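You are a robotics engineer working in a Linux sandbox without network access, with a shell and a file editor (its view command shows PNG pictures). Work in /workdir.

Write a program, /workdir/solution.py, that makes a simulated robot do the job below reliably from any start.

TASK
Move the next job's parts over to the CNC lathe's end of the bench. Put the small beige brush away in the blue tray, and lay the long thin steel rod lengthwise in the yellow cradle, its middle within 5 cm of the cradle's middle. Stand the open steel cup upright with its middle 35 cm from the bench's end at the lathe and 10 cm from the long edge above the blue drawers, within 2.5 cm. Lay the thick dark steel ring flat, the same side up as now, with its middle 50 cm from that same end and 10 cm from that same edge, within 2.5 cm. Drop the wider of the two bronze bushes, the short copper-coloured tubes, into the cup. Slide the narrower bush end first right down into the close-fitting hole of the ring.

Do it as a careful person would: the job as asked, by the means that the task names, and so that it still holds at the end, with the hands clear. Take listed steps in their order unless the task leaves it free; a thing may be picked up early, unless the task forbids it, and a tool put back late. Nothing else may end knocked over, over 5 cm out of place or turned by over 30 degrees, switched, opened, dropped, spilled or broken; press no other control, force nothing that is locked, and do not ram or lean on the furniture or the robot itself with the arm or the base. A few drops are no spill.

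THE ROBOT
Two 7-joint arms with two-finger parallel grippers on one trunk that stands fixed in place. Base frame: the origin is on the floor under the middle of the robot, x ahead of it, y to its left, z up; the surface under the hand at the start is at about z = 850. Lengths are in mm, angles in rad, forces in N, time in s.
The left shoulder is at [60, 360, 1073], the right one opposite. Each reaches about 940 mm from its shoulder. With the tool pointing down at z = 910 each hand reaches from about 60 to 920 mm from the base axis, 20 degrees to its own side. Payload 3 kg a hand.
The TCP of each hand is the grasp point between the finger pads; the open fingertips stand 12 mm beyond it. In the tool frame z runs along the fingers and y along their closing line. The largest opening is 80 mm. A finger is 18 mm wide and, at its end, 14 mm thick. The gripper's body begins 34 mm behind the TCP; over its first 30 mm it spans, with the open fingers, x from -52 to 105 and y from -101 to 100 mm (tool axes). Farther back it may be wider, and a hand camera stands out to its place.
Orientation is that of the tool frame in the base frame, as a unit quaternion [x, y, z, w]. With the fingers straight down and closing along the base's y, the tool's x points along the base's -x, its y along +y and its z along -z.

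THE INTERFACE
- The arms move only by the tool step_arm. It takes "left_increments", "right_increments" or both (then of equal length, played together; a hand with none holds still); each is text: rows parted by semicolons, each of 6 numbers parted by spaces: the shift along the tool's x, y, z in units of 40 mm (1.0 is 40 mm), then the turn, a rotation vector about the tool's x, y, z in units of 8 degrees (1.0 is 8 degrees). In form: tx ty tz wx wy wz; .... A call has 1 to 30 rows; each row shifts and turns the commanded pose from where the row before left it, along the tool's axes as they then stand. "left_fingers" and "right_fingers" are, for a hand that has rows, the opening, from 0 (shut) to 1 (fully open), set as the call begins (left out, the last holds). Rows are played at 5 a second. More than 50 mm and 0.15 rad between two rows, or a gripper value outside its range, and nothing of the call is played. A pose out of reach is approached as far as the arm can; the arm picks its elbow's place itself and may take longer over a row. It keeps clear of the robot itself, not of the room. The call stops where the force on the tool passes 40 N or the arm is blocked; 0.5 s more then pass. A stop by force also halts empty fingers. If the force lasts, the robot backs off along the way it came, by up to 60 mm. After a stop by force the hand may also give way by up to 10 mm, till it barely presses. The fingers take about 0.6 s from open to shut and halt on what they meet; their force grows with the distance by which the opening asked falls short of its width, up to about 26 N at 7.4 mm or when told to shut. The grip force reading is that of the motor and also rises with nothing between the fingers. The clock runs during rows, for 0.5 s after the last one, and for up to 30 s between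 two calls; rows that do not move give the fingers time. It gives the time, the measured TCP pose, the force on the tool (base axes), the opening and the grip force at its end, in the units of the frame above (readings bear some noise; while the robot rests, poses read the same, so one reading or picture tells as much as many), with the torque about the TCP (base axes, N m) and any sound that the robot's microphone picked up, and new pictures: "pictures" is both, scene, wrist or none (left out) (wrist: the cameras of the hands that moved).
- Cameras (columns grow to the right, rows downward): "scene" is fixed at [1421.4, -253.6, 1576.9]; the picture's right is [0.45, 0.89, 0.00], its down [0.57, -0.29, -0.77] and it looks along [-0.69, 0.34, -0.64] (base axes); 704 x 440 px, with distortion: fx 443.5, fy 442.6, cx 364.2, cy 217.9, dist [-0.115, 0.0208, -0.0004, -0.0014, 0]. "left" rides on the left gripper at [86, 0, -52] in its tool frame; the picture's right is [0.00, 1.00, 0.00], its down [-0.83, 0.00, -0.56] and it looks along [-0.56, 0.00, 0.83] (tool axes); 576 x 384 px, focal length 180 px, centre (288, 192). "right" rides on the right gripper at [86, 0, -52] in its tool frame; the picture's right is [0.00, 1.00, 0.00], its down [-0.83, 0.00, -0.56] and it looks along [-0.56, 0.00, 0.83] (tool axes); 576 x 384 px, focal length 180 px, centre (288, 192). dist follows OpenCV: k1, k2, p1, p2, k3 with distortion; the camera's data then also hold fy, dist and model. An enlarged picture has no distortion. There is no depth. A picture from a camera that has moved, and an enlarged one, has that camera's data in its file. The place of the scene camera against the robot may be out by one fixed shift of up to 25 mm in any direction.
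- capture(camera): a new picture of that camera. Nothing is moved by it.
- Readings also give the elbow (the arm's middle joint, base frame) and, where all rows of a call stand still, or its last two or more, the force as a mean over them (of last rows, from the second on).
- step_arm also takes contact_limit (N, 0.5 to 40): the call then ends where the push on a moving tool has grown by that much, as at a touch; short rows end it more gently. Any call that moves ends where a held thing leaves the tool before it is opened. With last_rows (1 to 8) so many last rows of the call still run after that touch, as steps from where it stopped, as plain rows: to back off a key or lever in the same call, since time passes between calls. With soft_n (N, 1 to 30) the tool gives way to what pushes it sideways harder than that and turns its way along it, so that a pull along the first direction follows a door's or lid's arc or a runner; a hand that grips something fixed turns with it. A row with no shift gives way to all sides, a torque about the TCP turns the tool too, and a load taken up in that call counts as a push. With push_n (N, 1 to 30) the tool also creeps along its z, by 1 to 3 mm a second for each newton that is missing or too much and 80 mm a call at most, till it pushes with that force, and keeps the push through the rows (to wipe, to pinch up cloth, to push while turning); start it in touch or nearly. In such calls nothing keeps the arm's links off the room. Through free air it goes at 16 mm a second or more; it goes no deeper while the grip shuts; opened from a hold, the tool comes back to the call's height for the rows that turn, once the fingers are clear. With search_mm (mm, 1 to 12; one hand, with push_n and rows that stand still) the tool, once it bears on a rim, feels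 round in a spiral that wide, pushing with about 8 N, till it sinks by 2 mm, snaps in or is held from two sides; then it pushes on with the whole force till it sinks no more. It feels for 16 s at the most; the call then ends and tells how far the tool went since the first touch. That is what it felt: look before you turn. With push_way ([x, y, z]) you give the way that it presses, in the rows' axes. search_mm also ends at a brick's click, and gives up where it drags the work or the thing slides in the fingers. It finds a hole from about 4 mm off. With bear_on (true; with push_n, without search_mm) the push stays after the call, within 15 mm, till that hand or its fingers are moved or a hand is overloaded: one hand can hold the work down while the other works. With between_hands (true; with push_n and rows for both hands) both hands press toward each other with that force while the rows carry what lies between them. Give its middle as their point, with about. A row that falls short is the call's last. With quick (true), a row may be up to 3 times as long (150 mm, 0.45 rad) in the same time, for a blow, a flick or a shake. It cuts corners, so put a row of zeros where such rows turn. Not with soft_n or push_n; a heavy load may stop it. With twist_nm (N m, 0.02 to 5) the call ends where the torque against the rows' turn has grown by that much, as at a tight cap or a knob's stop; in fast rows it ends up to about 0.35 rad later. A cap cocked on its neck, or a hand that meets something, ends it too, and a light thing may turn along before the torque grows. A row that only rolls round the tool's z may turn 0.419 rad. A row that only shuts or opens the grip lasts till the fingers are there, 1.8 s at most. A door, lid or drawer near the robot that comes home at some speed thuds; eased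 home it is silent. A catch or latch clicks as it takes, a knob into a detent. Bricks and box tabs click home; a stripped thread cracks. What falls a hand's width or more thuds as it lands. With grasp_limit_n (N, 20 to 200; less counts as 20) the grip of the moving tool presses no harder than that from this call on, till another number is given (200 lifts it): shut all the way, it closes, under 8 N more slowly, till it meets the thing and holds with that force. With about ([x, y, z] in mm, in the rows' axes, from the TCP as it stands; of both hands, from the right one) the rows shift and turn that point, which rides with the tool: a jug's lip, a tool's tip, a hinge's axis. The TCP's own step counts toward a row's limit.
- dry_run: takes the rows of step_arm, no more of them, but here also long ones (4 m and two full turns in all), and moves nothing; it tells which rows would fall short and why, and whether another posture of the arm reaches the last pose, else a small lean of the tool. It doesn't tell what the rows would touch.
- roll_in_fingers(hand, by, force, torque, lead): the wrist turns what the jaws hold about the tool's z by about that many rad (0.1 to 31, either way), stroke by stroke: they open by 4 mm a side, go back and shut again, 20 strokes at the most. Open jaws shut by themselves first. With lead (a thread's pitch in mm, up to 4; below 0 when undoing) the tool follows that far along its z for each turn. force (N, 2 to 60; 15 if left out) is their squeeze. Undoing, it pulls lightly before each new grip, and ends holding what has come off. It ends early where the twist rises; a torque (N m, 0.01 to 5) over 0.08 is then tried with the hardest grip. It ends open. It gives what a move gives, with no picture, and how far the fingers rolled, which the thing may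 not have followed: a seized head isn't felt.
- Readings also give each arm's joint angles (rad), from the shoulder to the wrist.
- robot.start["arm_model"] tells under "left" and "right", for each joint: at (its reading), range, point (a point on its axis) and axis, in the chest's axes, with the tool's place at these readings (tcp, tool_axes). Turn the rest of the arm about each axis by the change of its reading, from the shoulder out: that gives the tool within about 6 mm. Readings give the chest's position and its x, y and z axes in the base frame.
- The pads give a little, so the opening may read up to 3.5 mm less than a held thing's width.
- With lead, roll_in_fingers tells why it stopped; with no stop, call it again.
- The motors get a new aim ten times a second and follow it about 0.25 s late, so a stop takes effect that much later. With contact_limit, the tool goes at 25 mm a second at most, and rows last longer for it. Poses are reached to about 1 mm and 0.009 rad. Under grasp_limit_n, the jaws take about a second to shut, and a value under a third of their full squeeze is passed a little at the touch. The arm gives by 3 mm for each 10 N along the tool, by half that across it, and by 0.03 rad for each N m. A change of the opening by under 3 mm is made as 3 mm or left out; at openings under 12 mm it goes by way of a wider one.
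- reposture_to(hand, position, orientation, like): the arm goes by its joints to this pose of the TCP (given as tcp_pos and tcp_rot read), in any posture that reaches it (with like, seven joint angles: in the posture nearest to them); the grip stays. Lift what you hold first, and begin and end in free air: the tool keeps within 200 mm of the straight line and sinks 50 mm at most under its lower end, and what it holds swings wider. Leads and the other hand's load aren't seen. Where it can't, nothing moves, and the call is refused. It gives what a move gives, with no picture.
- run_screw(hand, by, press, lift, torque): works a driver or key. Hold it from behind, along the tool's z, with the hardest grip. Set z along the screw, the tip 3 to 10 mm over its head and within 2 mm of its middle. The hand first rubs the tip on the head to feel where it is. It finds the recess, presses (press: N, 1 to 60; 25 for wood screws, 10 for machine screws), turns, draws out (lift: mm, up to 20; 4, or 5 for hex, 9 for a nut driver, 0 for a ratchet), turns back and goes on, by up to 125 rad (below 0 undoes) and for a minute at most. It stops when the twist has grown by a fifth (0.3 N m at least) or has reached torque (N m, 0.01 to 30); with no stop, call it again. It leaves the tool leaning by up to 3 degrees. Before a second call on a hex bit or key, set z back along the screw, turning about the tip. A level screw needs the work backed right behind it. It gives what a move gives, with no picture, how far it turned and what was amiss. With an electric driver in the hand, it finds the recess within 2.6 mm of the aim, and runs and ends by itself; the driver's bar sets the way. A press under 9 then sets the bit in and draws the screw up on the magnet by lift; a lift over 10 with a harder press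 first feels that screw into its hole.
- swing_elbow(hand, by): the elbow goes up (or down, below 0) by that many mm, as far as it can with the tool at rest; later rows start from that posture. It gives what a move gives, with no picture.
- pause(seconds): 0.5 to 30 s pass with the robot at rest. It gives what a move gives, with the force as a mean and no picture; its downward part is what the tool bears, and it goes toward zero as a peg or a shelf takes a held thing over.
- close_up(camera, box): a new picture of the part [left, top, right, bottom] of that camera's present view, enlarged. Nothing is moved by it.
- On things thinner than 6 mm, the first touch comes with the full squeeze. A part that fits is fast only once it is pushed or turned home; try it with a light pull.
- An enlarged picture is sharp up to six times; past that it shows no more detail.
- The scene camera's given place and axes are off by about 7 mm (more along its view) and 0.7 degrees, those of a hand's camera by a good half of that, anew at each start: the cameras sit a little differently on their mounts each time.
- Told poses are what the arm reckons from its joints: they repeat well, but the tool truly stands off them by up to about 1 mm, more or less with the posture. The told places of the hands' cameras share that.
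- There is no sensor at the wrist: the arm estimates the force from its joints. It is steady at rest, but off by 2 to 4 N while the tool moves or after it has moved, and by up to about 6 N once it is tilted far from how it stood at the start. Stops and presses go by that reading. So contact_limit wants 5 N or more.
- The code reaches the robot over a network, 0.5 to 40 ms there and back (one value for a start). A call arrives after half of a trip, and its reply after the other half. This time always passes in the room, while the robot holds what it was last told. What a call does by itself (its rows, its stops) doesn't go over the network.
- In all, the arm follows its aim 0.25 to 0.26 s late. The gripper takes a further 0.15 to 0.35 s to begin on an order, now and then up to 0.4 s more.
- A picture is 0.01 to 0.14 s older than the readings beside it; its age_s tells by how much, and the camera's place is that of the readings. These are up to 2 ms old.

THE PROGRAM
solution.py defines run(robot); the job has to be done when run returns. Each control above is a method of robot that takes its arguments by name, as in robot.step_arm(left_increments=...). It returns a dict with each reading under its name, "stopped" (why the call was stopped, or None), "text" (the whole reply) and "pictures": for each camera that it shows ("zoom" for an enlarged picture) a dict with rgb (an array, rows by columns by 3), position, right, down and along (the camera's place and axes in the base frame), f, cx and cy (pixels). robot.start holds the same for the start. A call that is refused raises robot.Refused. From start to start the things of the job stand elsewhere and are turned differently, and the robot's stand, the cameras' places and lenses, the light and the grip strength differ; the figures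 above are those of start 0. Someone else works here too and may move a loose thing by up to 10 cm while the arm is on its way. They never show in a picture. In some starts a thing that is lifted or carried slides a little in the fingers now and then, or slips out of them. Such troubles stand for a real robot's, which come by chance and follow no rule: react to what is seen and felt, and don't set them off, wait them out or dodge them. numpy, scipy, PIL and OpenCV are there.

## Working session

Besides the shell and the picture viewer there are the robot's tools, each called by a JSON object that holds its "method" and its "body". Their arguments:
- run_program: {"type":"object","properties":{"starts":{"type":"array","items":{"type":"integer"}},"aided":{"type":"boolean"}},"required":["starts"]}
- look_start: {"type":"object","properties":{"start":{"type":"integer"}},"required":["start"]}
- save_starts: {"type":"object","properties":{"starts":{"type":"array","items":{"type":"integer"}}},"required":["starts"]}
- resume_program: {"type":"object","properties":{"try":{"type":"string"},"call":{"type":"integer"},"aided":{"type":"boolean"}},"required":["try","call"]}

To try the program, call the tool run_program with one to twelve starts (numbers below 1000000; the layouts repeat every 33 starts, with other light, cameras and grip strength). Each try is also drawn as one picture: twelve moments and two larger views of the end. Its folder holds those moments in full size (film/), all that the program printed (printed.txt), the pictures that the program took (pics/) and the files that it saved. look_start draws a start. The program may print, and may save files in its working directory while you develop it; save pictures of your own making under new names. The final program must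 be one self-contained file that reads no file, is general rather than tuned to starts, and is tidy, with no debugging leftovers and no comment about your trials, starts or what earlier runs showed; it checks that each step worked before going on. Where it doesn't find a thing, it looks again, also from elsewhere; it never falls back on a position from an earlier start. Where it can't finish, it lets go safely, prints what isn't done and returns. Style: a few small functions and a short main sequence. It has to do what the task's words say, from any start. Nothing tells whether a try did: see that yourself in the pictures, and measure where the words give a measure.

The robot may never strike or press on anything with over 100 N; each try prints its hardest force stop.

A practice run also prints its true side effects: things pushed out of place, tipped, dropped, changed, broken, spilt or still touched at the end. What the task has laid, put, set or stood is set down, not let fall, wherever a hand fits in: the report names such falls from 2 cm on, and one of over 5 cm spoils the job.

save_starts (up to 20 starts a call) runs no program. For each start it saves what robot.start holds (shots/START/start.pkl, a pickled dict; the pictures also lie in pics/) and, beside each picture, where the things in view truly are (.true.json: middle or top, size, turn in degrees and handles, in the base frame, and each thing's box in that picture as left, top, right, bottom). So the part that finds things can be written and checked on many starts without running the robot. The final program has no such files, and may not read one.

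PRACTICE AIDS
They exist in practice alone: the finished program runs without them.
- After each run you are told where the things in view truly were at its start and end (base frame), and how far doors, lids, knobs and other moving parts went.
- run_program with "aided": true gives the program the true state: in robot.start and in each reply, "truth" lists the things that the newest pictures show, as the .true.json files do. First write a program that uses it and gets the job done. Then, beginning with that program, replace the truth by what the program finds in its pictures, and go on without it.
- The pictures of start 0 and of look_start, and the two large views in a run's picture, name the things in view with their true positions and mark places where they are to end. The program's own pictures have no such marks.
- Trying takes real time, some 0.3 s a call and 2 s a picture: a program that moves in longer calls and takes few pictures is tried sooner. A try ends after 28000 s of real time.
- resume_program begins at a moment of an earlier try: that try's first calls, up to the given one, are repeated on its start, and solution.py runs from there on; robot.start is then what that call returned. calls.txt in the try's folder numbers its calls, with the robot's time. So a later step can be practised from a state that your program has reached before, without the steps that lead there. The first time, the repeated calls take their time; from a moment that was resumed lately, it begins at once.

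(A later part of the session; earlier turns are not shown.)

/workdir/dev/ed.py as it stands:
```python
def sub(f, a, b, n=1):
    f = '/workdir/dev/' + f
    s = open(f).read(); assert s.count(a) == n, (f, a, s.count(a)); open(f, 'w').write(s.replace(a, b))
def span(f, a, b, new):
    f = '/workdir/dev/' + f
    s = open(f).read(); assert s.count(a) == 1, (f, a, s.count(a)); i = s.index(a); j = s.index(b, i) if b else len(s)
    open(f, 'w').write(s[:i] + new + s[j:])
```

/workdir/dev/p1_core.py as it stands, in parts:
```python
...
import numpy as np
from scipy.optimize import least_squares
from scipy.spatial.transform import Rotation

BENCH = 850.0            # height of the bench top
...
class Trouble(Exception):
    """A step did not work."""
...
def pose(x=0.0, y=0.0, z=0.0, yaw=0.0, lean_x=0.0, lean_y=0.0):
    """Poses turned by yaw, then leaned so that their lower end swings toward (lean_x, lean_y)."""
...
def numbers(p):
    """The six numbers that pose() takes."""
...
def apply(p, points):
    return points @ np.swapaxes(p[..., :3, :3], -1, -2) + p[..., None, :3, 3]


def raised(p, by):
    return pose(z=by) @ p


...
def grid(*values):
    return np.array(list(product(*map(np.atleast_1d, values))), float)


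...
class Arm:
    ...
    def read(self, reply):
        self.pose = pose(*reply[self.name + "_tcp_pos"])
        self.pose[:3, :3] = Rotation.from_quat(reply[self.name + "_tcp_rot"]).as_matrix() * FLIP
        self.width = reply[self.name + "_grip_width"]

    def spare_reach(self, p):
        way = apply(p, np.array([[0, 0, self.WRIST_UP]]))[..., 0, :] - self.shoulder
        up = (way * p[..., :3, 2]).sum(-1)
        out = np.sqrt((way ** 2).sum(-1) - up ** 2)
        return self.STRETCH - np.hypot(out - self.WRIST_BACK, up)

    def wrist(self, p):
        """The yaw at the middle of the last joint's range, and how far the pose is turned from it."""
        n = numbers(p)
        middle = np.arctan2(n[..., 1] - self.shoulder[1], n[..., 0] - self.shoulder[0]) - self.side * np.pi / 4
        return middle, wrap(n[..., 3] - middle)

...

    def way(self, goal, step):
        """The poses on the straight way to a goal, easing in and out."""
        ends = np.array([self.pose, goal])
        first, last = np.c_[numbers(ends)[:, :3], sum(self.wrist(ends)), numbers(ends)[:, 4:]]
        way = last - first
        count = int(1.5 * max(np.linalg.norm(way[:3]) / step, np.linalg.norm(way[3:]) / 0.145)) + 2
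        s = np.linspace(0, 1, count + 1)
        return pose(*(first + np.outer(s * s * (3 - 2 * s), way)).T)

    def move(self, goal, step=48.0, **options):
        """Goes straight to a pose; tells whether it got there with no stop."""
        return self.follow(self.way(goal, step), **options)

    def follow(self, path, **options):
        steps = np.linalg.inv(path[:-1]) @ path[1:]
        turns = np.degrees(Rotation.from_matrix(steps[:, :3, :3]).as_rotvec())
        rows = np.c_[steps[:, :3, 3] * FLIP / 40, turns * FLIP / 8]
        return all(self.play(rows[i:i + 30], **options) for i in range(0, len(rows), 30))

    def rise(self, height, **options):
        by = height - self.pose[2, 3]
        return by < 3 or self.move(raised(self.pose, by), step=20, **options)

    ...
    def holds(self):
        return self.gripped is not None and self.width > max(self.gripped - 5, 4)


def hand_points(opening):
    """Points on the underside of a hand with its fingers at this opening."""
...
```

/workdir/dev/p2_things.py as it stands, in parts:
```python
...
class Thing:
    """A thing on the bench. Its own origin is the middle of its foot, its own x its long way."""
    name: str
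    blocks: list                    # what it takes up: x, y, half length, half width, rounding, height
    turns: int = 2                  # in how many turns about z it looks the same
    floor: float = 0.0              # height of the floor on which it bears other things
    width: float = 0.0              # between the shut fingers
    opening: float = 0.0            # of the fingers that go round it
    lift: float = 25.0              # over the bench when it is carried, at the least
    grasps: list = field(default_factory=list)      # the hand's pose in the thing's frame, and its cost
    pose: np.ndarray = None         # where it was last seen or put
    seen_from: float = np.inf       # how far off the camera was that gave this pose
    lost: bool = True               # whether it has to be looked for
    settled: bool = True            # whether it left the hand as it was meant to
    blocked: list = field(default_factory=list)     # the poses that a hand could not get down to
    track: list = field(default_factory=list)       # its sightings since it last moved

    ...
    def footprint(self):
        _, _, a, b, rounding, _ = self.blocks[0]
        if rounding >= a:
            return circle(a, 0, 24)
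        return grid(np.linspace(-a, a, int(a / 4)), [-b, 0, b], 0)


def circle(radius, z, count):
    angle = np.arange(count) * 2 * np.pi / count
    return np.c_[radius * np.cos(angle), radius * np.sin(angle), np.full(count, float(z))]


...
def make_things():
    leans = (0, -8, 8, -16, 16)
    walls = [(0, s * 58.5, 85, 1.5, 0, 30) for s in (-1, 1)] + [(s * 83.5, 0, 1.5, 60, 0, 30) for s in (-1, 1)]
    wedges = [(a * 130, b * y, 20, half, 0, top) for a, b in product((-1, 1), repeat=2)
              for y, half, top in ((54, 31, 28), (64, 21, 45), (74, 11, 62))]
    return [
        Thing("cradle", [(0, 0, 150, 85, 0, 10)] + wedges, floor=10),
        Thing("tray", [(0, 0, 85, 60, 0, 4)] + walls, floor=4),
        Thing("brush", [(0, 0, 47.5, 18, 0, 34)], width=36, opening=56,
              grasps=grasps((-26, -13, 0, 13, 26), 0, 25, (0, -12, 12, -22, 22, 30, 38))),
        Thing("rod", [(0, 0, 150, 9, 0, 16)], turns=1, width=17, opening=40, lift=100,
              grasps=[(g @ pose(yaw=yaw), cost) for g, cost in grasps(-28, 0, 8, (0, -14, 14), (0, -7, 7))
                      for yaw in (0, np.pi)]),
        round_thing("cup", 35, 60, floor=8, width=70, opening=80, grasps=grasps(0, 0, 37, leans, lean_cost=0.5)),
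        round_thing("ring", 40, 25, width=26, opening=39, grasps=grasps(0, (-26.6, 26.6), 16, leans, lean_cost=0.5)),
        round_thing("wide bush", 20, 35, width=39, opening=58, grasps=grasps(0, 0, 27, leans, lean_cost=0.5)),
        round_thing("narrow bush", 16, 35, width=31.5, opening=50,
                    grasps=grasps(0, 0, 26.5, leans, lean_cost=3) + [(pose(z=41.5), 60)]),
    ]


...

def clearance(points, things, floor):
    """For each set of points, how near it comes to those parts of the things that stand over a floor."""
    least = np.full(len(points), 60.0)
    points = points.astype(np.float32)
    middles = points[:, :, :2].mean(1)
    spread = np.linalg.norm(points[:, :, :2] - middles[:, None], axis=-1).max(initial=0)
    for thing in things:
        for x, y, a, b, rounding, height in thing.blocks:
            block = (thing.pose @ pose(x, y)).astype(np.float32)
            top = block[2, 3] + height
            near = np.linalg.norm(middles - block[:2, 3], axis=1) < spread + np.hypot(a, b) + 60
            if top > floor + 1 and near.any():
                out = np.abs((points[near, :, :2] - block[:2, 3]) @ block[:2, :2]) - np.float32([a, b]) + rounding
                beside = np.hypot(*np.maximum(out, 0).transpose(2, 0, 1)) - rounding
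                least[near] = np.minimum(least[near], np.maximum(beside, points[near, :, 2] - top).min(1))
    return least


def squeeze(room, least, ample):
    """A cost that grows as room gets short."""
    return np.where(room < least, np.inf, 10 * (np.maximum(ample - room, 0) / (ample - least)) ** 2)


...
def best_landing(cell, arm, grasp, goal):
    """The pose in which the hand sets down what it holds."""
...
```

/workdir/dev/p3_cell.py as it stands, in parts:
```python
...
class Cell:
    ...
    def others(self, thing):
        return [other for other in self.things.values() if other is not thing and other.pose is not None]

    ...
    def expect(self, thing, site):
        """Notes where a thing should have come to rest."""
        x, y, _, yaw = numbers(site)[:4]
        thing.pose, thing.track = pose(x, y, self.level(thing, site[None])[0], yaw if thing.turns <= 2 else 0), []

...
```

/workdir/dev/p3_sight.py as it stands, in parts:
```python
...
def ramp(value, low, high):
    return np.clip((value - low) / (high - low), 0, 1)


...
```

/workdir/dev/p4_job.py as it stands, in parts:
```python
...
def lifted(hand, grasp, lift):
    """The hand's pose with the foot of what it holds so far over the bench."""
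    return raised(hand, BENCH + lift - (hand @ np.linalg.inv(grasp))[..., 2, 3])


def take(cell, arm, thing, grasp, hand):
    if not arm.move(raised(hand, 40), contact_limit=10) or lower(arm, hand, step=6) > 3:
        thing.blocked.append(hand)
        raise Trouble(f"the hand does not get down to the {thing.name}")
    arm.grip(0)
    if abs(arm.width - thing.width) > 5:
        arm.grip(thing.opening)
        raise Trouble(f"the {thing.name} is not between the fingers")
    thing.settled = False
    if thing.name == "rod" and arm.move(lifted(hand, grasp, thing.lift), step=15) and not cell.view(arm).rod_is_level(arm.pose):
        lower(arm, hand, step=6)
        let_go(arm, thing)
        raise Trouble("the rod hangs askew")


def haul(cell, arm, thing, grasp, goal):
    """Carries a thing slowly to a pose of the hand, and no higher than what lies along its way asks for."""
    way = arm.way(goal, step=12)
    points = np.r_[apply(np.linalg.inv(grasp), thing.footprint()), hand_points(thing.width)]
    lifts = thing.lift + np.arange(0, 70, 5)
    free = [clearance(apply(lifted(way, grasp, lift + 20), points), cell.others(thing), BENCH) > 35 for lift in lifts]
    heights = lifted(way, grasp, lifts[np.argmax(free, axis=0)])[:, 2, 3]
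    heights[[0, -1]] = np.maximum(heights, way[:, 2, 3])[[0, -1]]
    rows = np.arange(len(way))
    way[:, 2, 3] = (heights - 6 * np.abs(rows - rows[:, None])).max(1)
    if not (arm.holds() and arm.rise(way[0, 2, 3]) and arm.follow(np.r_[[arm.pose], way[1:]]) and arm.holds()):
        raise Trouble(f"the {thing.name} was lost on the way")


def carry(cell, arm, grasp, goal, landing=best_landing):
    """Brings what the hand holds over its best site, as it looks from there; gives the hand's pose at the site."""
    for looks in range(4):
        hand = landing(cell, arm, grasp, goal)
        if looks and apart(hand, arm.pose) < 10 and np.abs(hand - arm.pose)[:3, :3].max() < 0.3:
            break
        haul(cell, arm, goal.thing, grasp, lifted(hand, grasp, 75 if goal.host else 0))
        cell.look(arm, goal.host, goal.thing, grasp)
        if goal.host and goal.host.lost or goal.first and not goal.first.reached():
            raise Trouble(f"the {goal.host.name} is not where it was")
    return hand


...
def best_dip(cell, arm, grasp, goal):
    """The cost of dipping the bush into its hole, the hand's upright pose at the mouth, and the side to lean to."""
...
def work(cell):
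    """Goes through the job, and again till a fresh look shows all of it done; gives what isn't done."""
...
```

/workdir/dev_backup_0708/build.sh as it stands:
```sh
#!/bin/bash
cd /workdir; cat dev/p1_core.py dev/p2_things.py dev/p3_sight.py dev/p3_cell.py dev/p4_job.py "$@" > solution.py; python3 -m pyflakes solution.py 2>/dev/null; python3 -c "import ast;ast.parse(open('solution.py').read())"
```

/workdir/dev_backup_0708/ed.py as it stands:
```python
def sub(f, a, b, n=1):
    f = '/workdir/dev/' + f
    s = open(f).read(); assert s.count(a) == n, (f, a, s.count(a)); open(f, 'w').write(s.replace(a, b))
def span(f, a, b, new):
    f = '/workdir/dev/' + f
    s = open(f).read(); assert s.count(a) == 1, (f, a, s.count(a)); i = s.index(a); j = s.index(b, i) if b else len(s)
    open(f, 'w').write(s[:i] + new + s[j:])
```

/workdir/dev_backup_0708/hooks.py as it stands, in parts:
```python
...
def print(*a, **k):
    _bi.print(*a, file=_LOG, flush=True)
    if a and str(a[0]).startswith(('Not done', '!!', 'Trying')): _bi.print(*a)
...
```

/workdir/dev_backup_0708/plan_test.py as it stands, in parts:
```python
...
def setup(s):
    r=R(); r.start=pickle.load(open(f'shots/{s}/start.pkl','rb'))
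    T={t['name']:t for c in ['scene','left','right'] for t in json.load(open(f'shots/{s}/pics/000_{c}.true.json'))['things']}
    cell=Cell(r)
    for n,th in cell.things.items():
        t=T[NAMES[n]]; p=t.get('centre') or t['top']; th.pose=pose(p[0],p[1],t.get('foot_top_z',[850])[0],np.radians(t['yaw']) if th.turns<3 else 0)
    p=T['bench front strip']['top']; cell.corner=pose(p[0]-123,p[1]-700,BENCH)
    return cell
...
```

View /workdir/runs/018_start78/film.png

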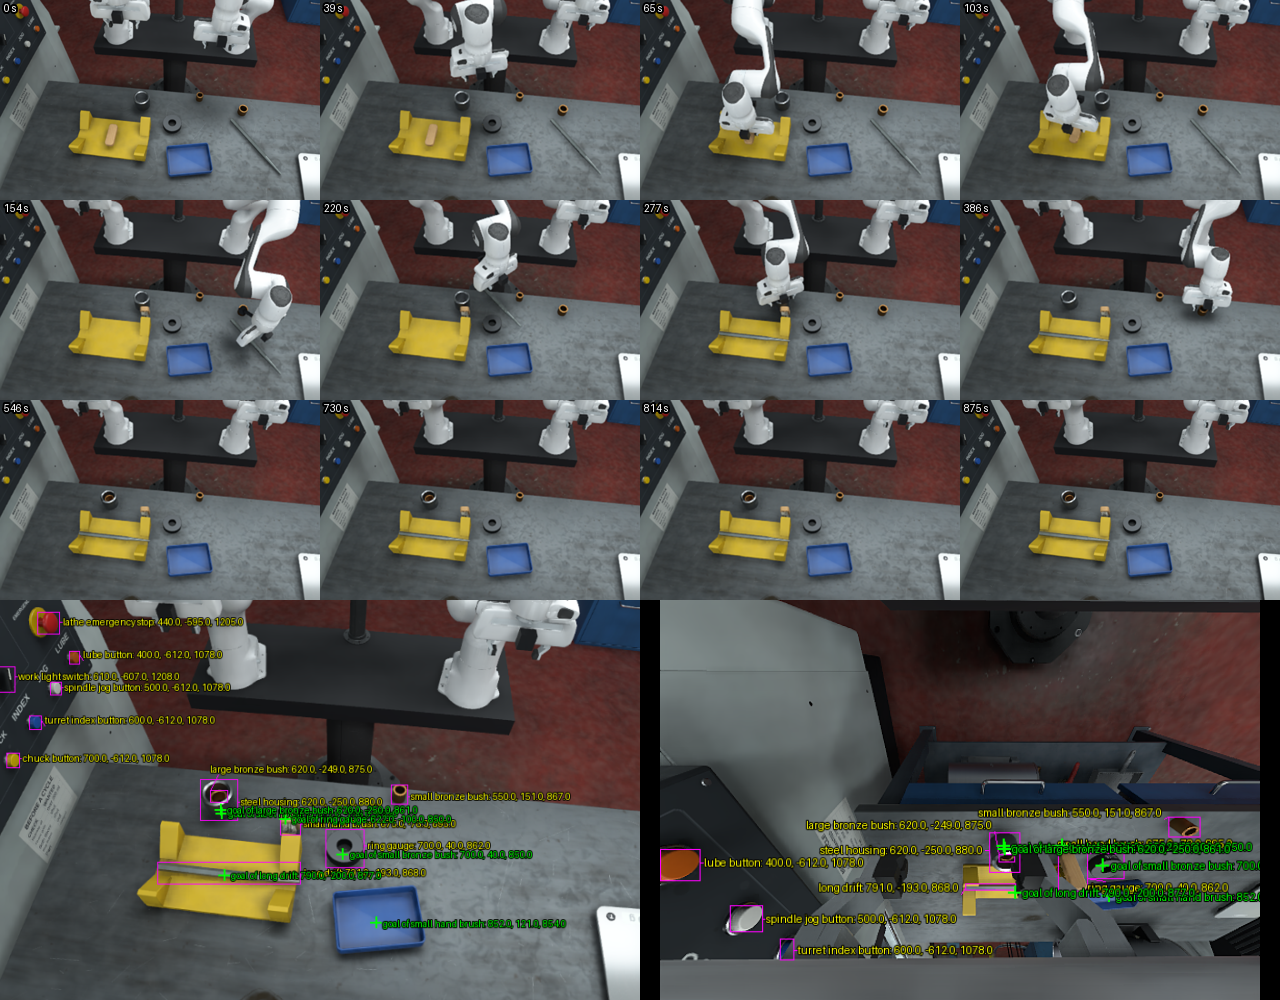

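```bash
cd /workdir && grep -ho "HELD \[[^]]*\] tilt [0-9]*" runs/009_*/log.txt runs/012_*/log.txt runs/018_*/log.txt | python3 -c "
import sys,re,numpy as np
a=np.array([[float(x) for x in re.findall(r'-?[\d.]+',l)] for l in sys.stdin]); print(len(a)); print(a[(np.abs(a[:,:3]).max(1)>4)|(a[:,3]>4)].round(1).tolist())"
cd dev && cat > e4.py <<'E'
from ed import *
sub('p1_core.py', '''from scipy.optimize import least_squares
''', '''from scipy.ndimage import gaussian_filter1d
from scipy.optimize import least_squares
from scipy.sparse.csgraph import dijkstra
from scipy.spatial import KDTree
''')
span('p1_core.py', '    def way(self, goal', '    def follow(', '''    def move(self, goal, step=48.0, **options):
        """Goes straight to a pose, easing in and out; tells whether it got there with no stop."""
        ends = np.array([self.pose, goal])
        first, last = np.c_[numbers(ends)[:, :3], sum(self.wrist(ends)), numbers(ends)[:, 4:]]
        way = last - first
        count = int(1.5 * max(np.linalg.norm(way[:3]) / step, np.linalg.norm(way[3:]) / 0.145)) + 2
        s = np.linspace(0, 1, count + 1)
        return self.follow(pose(*(first + np.outer(s * s * (3 - 2 * s), way)).T), **options)

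''')
sub('p2_things.py', "# over the bench when it is carried, at the least", "# how far it keeps over everything when it is carried")
sub('p2_things.py', 'lift=100', 'lift=45')
sub('p2_things.py', 'floor=8, width=70, opening=80,', 'floor=8, width=70, opening=80, lift=40,')
span('p2_things.py', 'def clearance(', 'def squeeze(', '''def near_parts(points, things):
    """For each part of the things: its top, the sets of points that come near it, and how far beside it they are."""
    flat = points[..., :2].astype(np.float32)
    middles = flat.mean(1)
    spread = np.linalg.norm(flat - middles[:, None], axis=-1).max(initial=0)
    for thing in things:
        for x, y, a, b, rounding, height in thing.blocks:
            block = (thing.pose @ pose(x, y)).astype(np.float32)
            near = np.linalg.norm(middles - block[:2, 3], axis=1) < spread + np.hypot(a, b) + 60
            out = np.abs((flat[near] - block[:2, 3]) @ block[:2, :2]) - np.float32([a, b]) + rounding
            yield block[2, 3] + height, near, np.hypot(*np.maximum(out, 0).transpose(2, 0, 1)) - rounding


def clearance(points, things, floor):
    """For each set of points, how near it comes to those parts of the things that stand over a floor."""
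    least = np.full(len(points), 60.0)
    for top, near, beside in near_parts(points, things):
        if top > floor + 1:
            least[near] = np.minimum(least[near], np.maximum(beside, points[near, :, 2] - top).min(1))
    return least


def climb(points, things):
    """For each set of points, how far it has to rise to get over the things that are under or close beside it."""
    most = np.zeros(len(points))
    for top, near, beside in near_parts(points, things):
        most[near] = np.maximum(most[near], (top - points[near, :, 2] - 2 * np.maximum(beside - 18, 0)).max(1))
    return most


''')
open('/workdir/dev/p2_things.py', 'a').write('''


def route(cell, arm, thing, grasp, goal):
    """The poses on the bench by which a held thing gets to a goal, round other things rather than over them."""
    ends, size = np.array([arm.pose, goal]), np.array([20, 20, 0.25])
    first, last = numbers(ends @ np.linalg.inv(grasp))
    way = np.r_[last[:2] - first[:2], np.diff(sum(arm.wrist(ends)))] / size
    nodes = np.r_[[np.zeros(3), way], grid(*(np.arange(min(0, w) - 7, max(0, w) + 8) for w in way.round()))]
    x, y, yaw = (first[[0, 1, 3]] + nodes * size).T
    sites = pose(x, y, BENCH, yaw)
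    hands = raised(sites @ grasp, 70)
    cost = (1 + climb(apply(sites, thing.footprint()), cell.others(thing)) / 8
            + 20 * ramp(np.abs(x - cell.corner[0, 3] - 240), 170, 230)
            + 50 * ((arm.spare_reach(hands) < 8) | (np.abs(arm.wrist(hands)[1]) > 2.7)))
    graph = KDTree(nodes).sparse_distance_matrix(KDTree(nodes), 1.8, output_type="coo_matrix")
    graph.data *= cost[graph.row] + cost[graph.col]
    onward, path = dijkstra(graph, indices=1, return_predecessors=True)[1], [0]
    while path[-1] != 1:
        path.append(onward[path[-1]])
    run = np.r_[0, np.cumsum(np.linalg.norm(np.diff(nodes[path], axis=0), axis=1) + 0.001)]
    at = np.arange(-2, run[-1] + 2.5, 0.5)
    offsets = np.array([np.interp(at, run, values) for values in nodes[path].T]).T
    x, y, yaw = (first[[0, 1, 3]] + gaussian_filter1d(offsets, 1.5, axis=0, mode="nearest") * size).T
    return pose(x, y, BENCH, yaw, *np.linspace(first[4:], last[4:], len(at)).T)
''')
span('p4_job.py', 'def haul(', 'def carry(', '''def haul(cell, arm, thing, grasp, goal):
    """Carries a thing slowly to a pose of the hand, and no higher than what lies along its way asks for."""
    way = route(cell, arm, thing, grasp, goal) @ grasp
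    points = np.r_[apply(np.linalg.inv(grasp), thing.footprint()), hand_points(thing.width)]
    heights = way[:, 2, 3] + thing.lift + climb(apply(way, points), cell.others(thing))
    heights[[0, -1]] = np.maximum(heights[[0, -1]], [arm.pose[2, 3], goal[2, 3]])
    rows = np.arange(len(way))
    way[:, 2, 3] = (heights - 7 * np.abs(rows - rows[:, None])).max(1)
    if not (arm.holds() and arm.rise(way[0, 2, 3]) and arm.follow(np.r_[[arm.pose], way[1:]]) and arm.holds()):
        raise Trouble(f"the {thing.name} was lost on the way")


''')
sub('p4_job.py', "lifted(hand, grasp, thing.lift), step=15", "lifted(hand, grasp, 100), step=15")
E
python3 e4.py; ./build.sh; cat plan_test.py; cat lib.py; ls ../shots | tr '\n' ' '
```

```text
193
[[5.7, -0.4, -0.0, 0.0], [62.0, 0.9, -33.0, 18.0], [62.2, 1.7, -32.9, 21.0], [61.8, -0.8, -33.3, 18.0], [3.5, -0.1, -1.1, 43.0], [-11.4, 0.2, 2.9, 0.0], [-11.7, -0.9, 1.3, 1.0], [-10.2, 0.2, 1.3, 1.0], [-11.0, -0.8, -1.3, 1.0], [-10.1, 1.0, 3.1, 1.0], [-9.3, -0.6, 3.0, 1.0], [-10.2, 0.4, 0.6, 4.0], [-11.0, -0.9, -4.9, 30.0], [-11.3, 0.3, 2.8, 61.0], [-11.2, -0.8, 2.6, 60.0], [-6.2, 0.5, 1.8, 61.0], [-0.2, -0.5, -0.3, 10.0], [-0.7, 0.2, 0.7, 10.0], [0.2, -0.6, 0.9, 8.0], [-0.0, -1.0, 0.3, 8.0], [-2.8, -0.4, -2.4, 180.0], [0.6, -0.1, -0.6, 6.0], [1.0, -0.2, 0.0, 6.0], [-6.1, 0.1, -29.4, 1.0], [-6.6, 0.4, -29.1, 0.0], [0.9, -0.3, -0.1, 10.0], [-1.2, 0.4, -1.2, 6.0]]
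import pickle,json,sys,time,numpy as np
np.set_printoptions(suppress=True, linewidth=200)
exec(''.join(open('dev/'+f).read() for f in ['p1_core.py','p2_things.py','p3_sight.py','p3_cell.py','p4_job.py']))
NAMES = {"cradle": "yellow cradle", "tray": "bush tray", "brush": "small hand brush", "rod": "long drift", "cup": "steel housing",
         "ring": "ring gauge", "wide bush": "large bronze bush", "narrow bush": "small bronze bush"}
class R: pass
def shift(cell, arm, grasp, hand, goal):
    thing=goal.thing; arm.pose=hand
    land=best_landing(cell,arm,grasp,goal); extra=''
    if goal.deliver is slide_in:
        cost,land,side=best_dip(cell,arm,grasp,goal); extra=' dip %.1f'%cost
    cl=[clearance(apply(h[None],hand_points(thing.opening)),cell.others(thing),(h@np.linalg.inv(grasp))[2,3])[0] for h in (hand,land)]
    out.append('%s %s l%d c%d/%d r%d/%d'%(thing.name[:3],arm.name[0],np.degrees(np.linalg.norm(numbers(land)[4:])),*cl,arm.spare_reach(hand),arm.spare_reach(land))+extra)
    cell.expect(thing,land@np.linalg.inv(grasp))
Cell.find=lambda s,t:0
def setup(s):
    r=R(); r.start=pickle.load(open(f'shots/{s}/start.pkl','rb'))
    T={t['name']:t for c in ['scene','left','right'] for t in json.load(open(f'shots/{s}/pics/000_{c}.true.json'))['things']}
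    cell=Cell(r)
    for n,th in cell.things.items():
        t=T[NAMES[n]]; p=t.get('centre') or t['top']; th.pose=pose(p[0],p[1],t.get('foot_top_z',[850])[0],np.radians(t['yaw']) if th.turns<3 else 0)
    p=T['bench front strip']['top']; cell.corner=pose(p[0]-123,p[1]-700,BENCH)
    return cell
if __name__=='__main__':
  for s in map(int,sys.argv[1:]):
    out=[]; t=time.time(); tr=work(setup(s)); print(s,'|'.join(out),tr,'%.0fs'%(time.time()-t))
import sys; sys.path.insert(0,'/workdir/dev')
from data import *
exec(''.join(open('/workdir/dev/'+n).read() for n in ('p1_core.py','p2_things.py','p3_sight.py','p3_cell.py')))
np.set_printoptions(suppress=True, linewidth=200, precision=2)
def hand_of(m):
    a=m['cam']; r=m['read']; p=pose(*r[a+'_tcp_pos']); p[:3,:3]=Rotation.from_quat(r[a+'_tcp_rot']).as_matrix()*FLIP
    return p, r[a+'_grip_width']
def draw(im,view,looks,site,col,s=1):
    fr=np.linalg.inv(view.camera)@site; m=np.concatenate([g for _,g in looks.edges])
    P=apply(fr,m[:,:3]); w=m[:,3:6]@fr[:3,:3].T; side=m[:,6:9]@fr[:3,:3].T
    n=np.cross(w,P); n/=np.linalg.norm(n,axis=1,keepdims=True)
    px=view.pixels(P-m[:,9:10]*n)[(side*P).sum(1)<0]
    for u,v in px: cv2.circle(im,(int((u+.5)*s),int((v+.5)*s)),1,col,-1)
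0 1 10 11 12 13 14 15 16 17 18 19 2 3 4 5 6 7 8 9 
```

```bash
cd /workdir && export OMP_NUM_THREADS=1 OPENBLAS_NUM_THREADS=1; grep -B4 "HELD .* tilt \([5-9]\|10\) " runs/012_*/log.txt runs/018_*/log.txt | grep "direct\|relay\|HELD" | cut -c6-110 | head -14
cat > dev/route_test.py <<'E'
import sys; sys.argv, S = sys.argv[:1], sys.argv[1:]
exec(open('dev/plan_test.py').read().split("if __name__")[0])
def px(p): return np.c_[(700 - p[..., 1].ravel()) * .45, (1080 - p[..., 0].ravel()) * .45].astype(np.int32)
def outline(im, th, P, col):
    for x, y, a, b, r, h in th.blocks[:1] + [k for k in th.blocks[1:] if k[5] > 40]:
        pts = circle(a, 0, 16) if r else np.array([[a, b, 0], [-a, b, 0], [-a, -b, 0], [a, -b, 0]])
        cv2.polylines(im, [px(apply(P @ pose(x, y), pts))], True, col, 1)
def shift(cell, arm, grasp, hand, goal):
    thing = goal.thing; arm.pose = hand; t = time.time()
    land = best_dip(cell, arm, grasp, goal)[1] if goal.deliver is slide_in else best_landing(cell, arm, grasp, goal)
    arm.holds = lambda: True
    def rise(h): arm.pose = raised(arm.pose, h - arm.pose[2, 3]); return True
    def follow(path):
        st = np.linalg.inv(path[:-1]) @ path[1:]; sites = path @ np.linalg.inv(grasp); lift = sites[:, 2, 3] - BENCH
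        out.append('%s %d rows %.0f/%.2f lift %d/%d %.1fs' % (thing.name[:3], len(st), np.linalg.norm(st[:, :3, 3], axis=1).max(), Rotation.from_matrix(st[:, :3, :3]).magnitude().max(), np.median(lift), lift.max(), time.time() - t))
        assert np.abs(path[-1] - land)[:2].max() < .5
        if thing.name in ('brush', 'rod'):
            for s_ in sites[::5]: outline(im, thing, s_, (0, 140, 255) if thing.name == 'brush' else (170, 220, 170))
        for p, l in zip(px(sites[:, :3, 3]), lift): cv2.circle(im, tuple(map(int, p)), 1, (0, 0, 255) if l > thing.lift + 8 else (255, 0, 0), -1)
        return True
    arm.rise, arm.follow = rise, follow
    haul(cell, arm, thing, grasp, lifted(land, grasp, 75 if goal.host else 0))
    cell.expect(thing, land @ np.linalg.inv(grasp))
ims = []
for s in map(int, S):
    out = []; cell = setup(s); im = np.full((270, 520, 3), 255, np.uint8)
    for th in cell.things.values(): outline(im, th, th.pose, (0, 0, 0))
    cv2.line(im, *map(tuple, px(np.array([[cell.corner[0, 3], 700], [cell.corner[0, 3], -600]])).tolist()), (0, 0, 0))
    work(cell); print(s, '|'.join(out)); ims.append(im)
cv2.imwrite('/tmp/r.png', np.vstack([np.hstack(ims[i:i + 2]) for i in range(0, len(ims), 2)]))
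E
python3 dev/route_test.py 12 10 7 9 19 3
```

```text
012_start66/log.txt-rod right direct [641.22  40.9  864.     2.36  -0.    -0.  ] [-28.   0.  14.   0.  -0
012_start66/log.txt:    [90] look r CRAD 0.82 [ 0.9 -0.2  0.  -3.1] | HELD [-0.2 -0.5 -0.3] tilt 10 w 17.
012_start69/log.txt-rod right direct [644.53  99.84 864.     0.8   -0.    -0.  ] [-28.     0.    14.     
012_start69/log.txt:    [102] look r CRAD 0.81 [-0.4  2.1  0.   0. ] | HELD [-0.7  0.2  0.7] tilt 10 w 17
012_start74/log.txt:    [142] look l HELD [ 0.2 -0.6  0.9] tilt 8 w 30.3
012_start74/log.txt:    [144] look l HELD [-0.  -1.   0.3] tilt 8 w 30.3
012_start76/log.txt:    [184] look r ring None [-170.3    5.2  -52. ] | HELD [ 0.6 -0.1 -0.6] tilt 6 w 30
012_start76/log.txt:    [186] look r ring None [-181.    29.8    0. ] | HELD [ 1.  -0.2  0. ] tilt 6 w 30
018_start84/log.txt-rod right direct [639.99  79.25 864.     0.78  -0.    -0.  ] [-28.   0.  14.   0.  -0
018_start84/log.txt:    [87] look r CRAD 0.83 [-0.3  1.   0.   3.1] | HELD [ 0.9 -0.3 -0.1] tilt 10 w 17.
018_start85/log.txt-rod right direct [626.5  203.88 865.82   1.05   0.12   0.21] [-27.15   0.    15.82   
018_start85/log.txt:    [99] look r CRAD 0.73 [-2.4 -1.   0.  -3.1] | HELD [-1.2  0.4 -1.2] tilt 6 w 17.3
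12 bru 45 rows 12/0.06 lift 48/87 0.2s|bru 46 rows 11/0.10 lift 25/75 0.1s|rod 49 rows 10/0.05 lift 45/45 0.4s|rod 49 rows 12/0.07 lift 75/107 0.6s|cup 24 rows 10/0.06 lift 40/40 0.1s|rin 31 rows 11/0.05 lift 25/34 0.1s|wid 71 rows 12/0.09 lift 25/85 0.1s|nar 40 rows 12/0.06 lift 25/75 0.1s
10 bru 43 rows 12/0.09 lift 47/87 0.1s|bru 47 rows 10/0.08 lift 25/75 0.2s|rod 54 rows 10/0.09 lift 45/50 0.3s|rod 47 rows 12/0.10 lift 79/107 0.5s|cup 28 rows 10/0.06 lift 40/65 0.1s|rin 35 rows 10/0.08 lift 25/60 0.1s|wid 59 rows 12/0.07 lift 50/85 0.1s|nar 43 rows 12/0.08 lift 25/75 0.1s
7 bru 50 rows 12/0.08 lift 50/87 0.2s|bru 55 rows 10/0.10 lift 29/75 0.2s|rod 69 rows 12/0.07 lift 80/90 0.5s|cup 35 rows 10/0.05 lift 40/40 0.1s|rin 30 rows 12/0.05 lift 29/60 0.1s|wid 60 rows 12/0.07 lift 31/85 0.1s|nar 27 rows 12/0.06 lift 39/75 0.1s
9 bru 62 rows 12/0.09 lift 35/68 0.2s|bru 54 rows 12/0.07 lift 49/75 0.2s|rod 54 rows 12/0.11 lift 55/80 0.3s|rod 55 rows 12/0.07 lift 73/107 0.6s|cup 29 rows 10/0.06 lift 40/40 0.1s|rin 30 rows 10/0.05 lift 25/34 0.1s|wid 59 rows 12/0.05 lift 32/85 0.1s|nar 40 rows 12/0.08 lift 25/75 0.1s
19 bru 51 rows 12/0.06 lift 39/59 0.1s|bru 44 rows 12/0.07 lift 47/75 0.1s|rod 53 rows 11/0.08 lift 46/105 0.3s|rod 71 rows 12/0.12 lift 94/122 0.7s|cup 43 rows 12/0.05 lift 47/65 0.1s|rin 13 rows 9/0.00 lift 25/34 0.0s|wid 53 rows 12/0.08 lift 50/85 0.1s|nar 58 rows 12/0.08 lift 25/75 0.1s
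3 bru 53 rows 12/0.00 lift 50/87 0.1s|bru 50 rows 12/0.05 lift 25/75 0.1s|rod 43 rows 12/0.05 lift 45/61 0.4s|rod 65 rows 12/0.10 lift 79/115 0.5s|cup 32 rows 10/0.06 lift 40/40 0.1s|rin 28 rows 11/0.05 lift 25/45 0.1s|wid 42 rows 10/0.05 lift 25/25 0.1s|wid 37 rows 12/0.06 lift 50/85 0.1s|nar 45 rows 12/0.05 lift 25/75 0.1s
```

View /tmp/r.png

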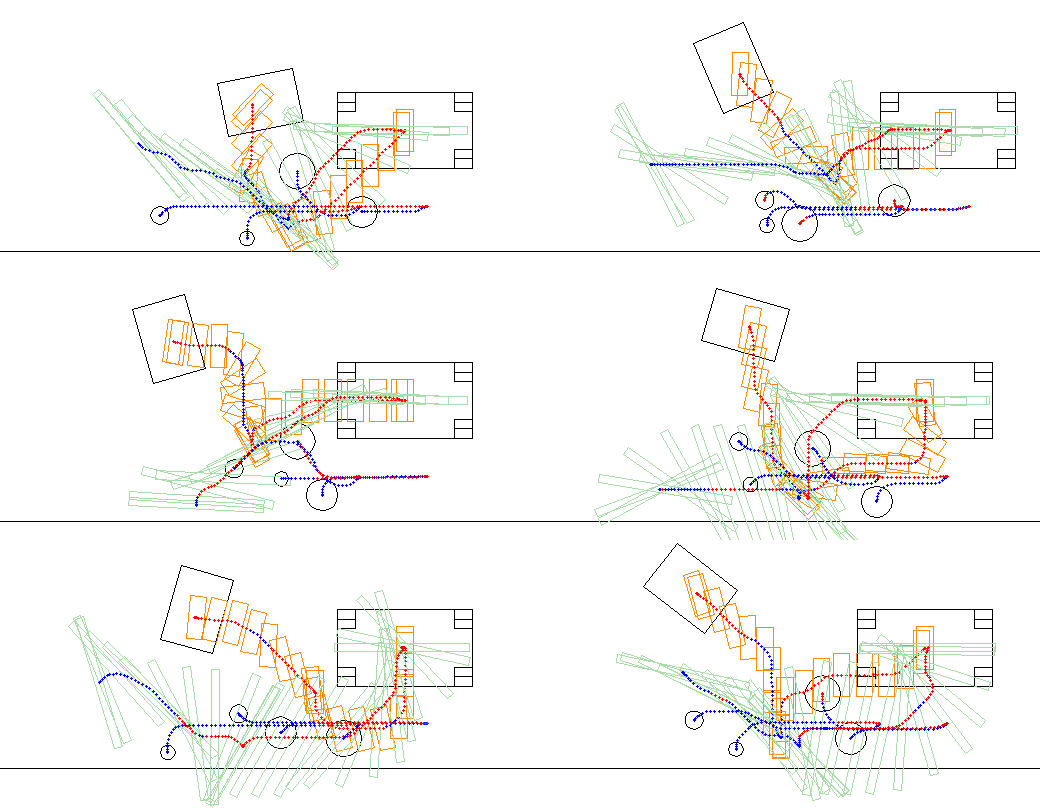

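```bash
cd /workdir && export OMP_NUM_THREADS=1 OPENBLAS_NUM_THREADS=1; python3 - <<'E'
import sys; sys.path.insert(0,'dev')
from ed import *
sub('p2_things.py', "cost = (1 + climb(apply(sites, thing.footprint()), cell.others(thing)) / 8", "cost = (1 + (climb(apply(sites, thing.footprint()), cell.others(thing)) / 12) ** 3")
sub('p2_things.py', "+ 20 * ramp(np.abs(x", "+ 60 * ramp(np.abs(x")
sub('p2_things.py', "+ 50 * ((arm.spare", "+ 1000 * ((arm.spare")
E
python3 dev/route_test.py 12 10 7 9 19 3 | cut -c1-130
```

```text
12 bru 74 rows 11/0.12 lift 45/70 0.2s|bru 46 rows 12/0.11 lift 25/75 0.2s|rod 49 rows 11/0.02 lift 45/49 0.4s|rod 67 rows 12/0.10
10 bru 64 rows 11/0.12 lift 35/62 0.1s|bru 77 rows 12/0.09 lift 25/75 0.2s|rod 54 rows 10/0.09 lift 45/50 0.3s|rod 63 rows 12/0.12
7 bru 66 rows 11/0.12 lift 48/70 0.2s|bru 55 rows 10/0.11 lift 29/75 0.2s|rod 72 rows 11/0.07 lift 80/90 0.6s|cup 35 rows 10/0.05 
9 bru 63 rows 12/0.10 lift 35/68 0.2s|bru 62 rows 12/0.07 lift 41/75 0.2s|rod 55 rows 12/0.11 lift 54/80 0.3s|rod 81 rows 12/0.12 
19 bru 52 rows 12/0.08 lift 49/58 0.1s|bru 46 rows 12/0.07 lift 47/75 0.2s|rod 53 rows 11/0.08 lift 46/105 0.4s|rod 93 rows 12/0.0
3 bru 66 rows 12/0.08 lift 35/87 0.2s|bru 53 rows 11/0.07 lift 28/75 0.2s|rod 45 rows 12/0.05 lift 45/61 0.4s|rod 78 rows 12/0.12 
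```

View /tmp/r.png

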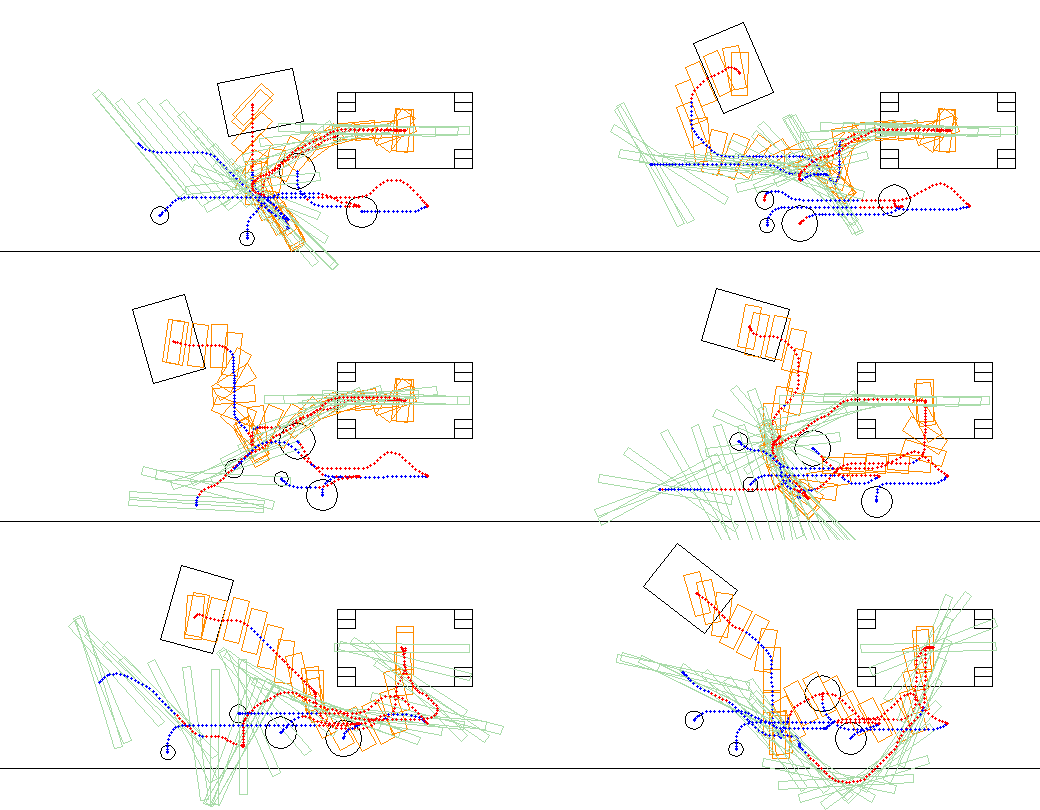

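```bash
cd /workdir && export OMP_NUM_THREADS=1 OPENBLAS_NUM_THREADS=1; python3 - <<'E'
import sys; sys.path.insert(0,'dev')
from ed import *
sub('p2_things.py', "cell.others(thing)) / 12) ** 3", "cell.others(thing)) / (thing.lift / 2)) ** 3")
sub('p2_things.py', "+ 60 * ramp(np.abs(x - cell.corner[0, 3] - 240), 170, 230)", "+ (np.maximum(np.abs(x - cell.corner[0, 3] - 250) - 170, 0) / 12) ** 3")
E
python3 dev/route_test.py 12 10 7 9 19 3 >/dev/null; dev/build.sh dev/hooks.py; python3 dev/replay.py "()" 2>&1 | tail -3
```

```text
  brus [-0.5  0.7] 0.85 | cup [ 0.6 -0.4] 0.55 | ring [-0.2  0.2] 0.67 | narr [-0.1 -0.3] 0.84 | rod [1.2 0.3] 0.55 t=22
51
  brus [ 0.6 -0. ] 0.7 | cup [0.2 0.3] 0.58 | ring [-0.3  1.1] 0.6 | narr [0.6 0.6] 0.82 | rod [1.4 0.2] 0.52 t=24
```

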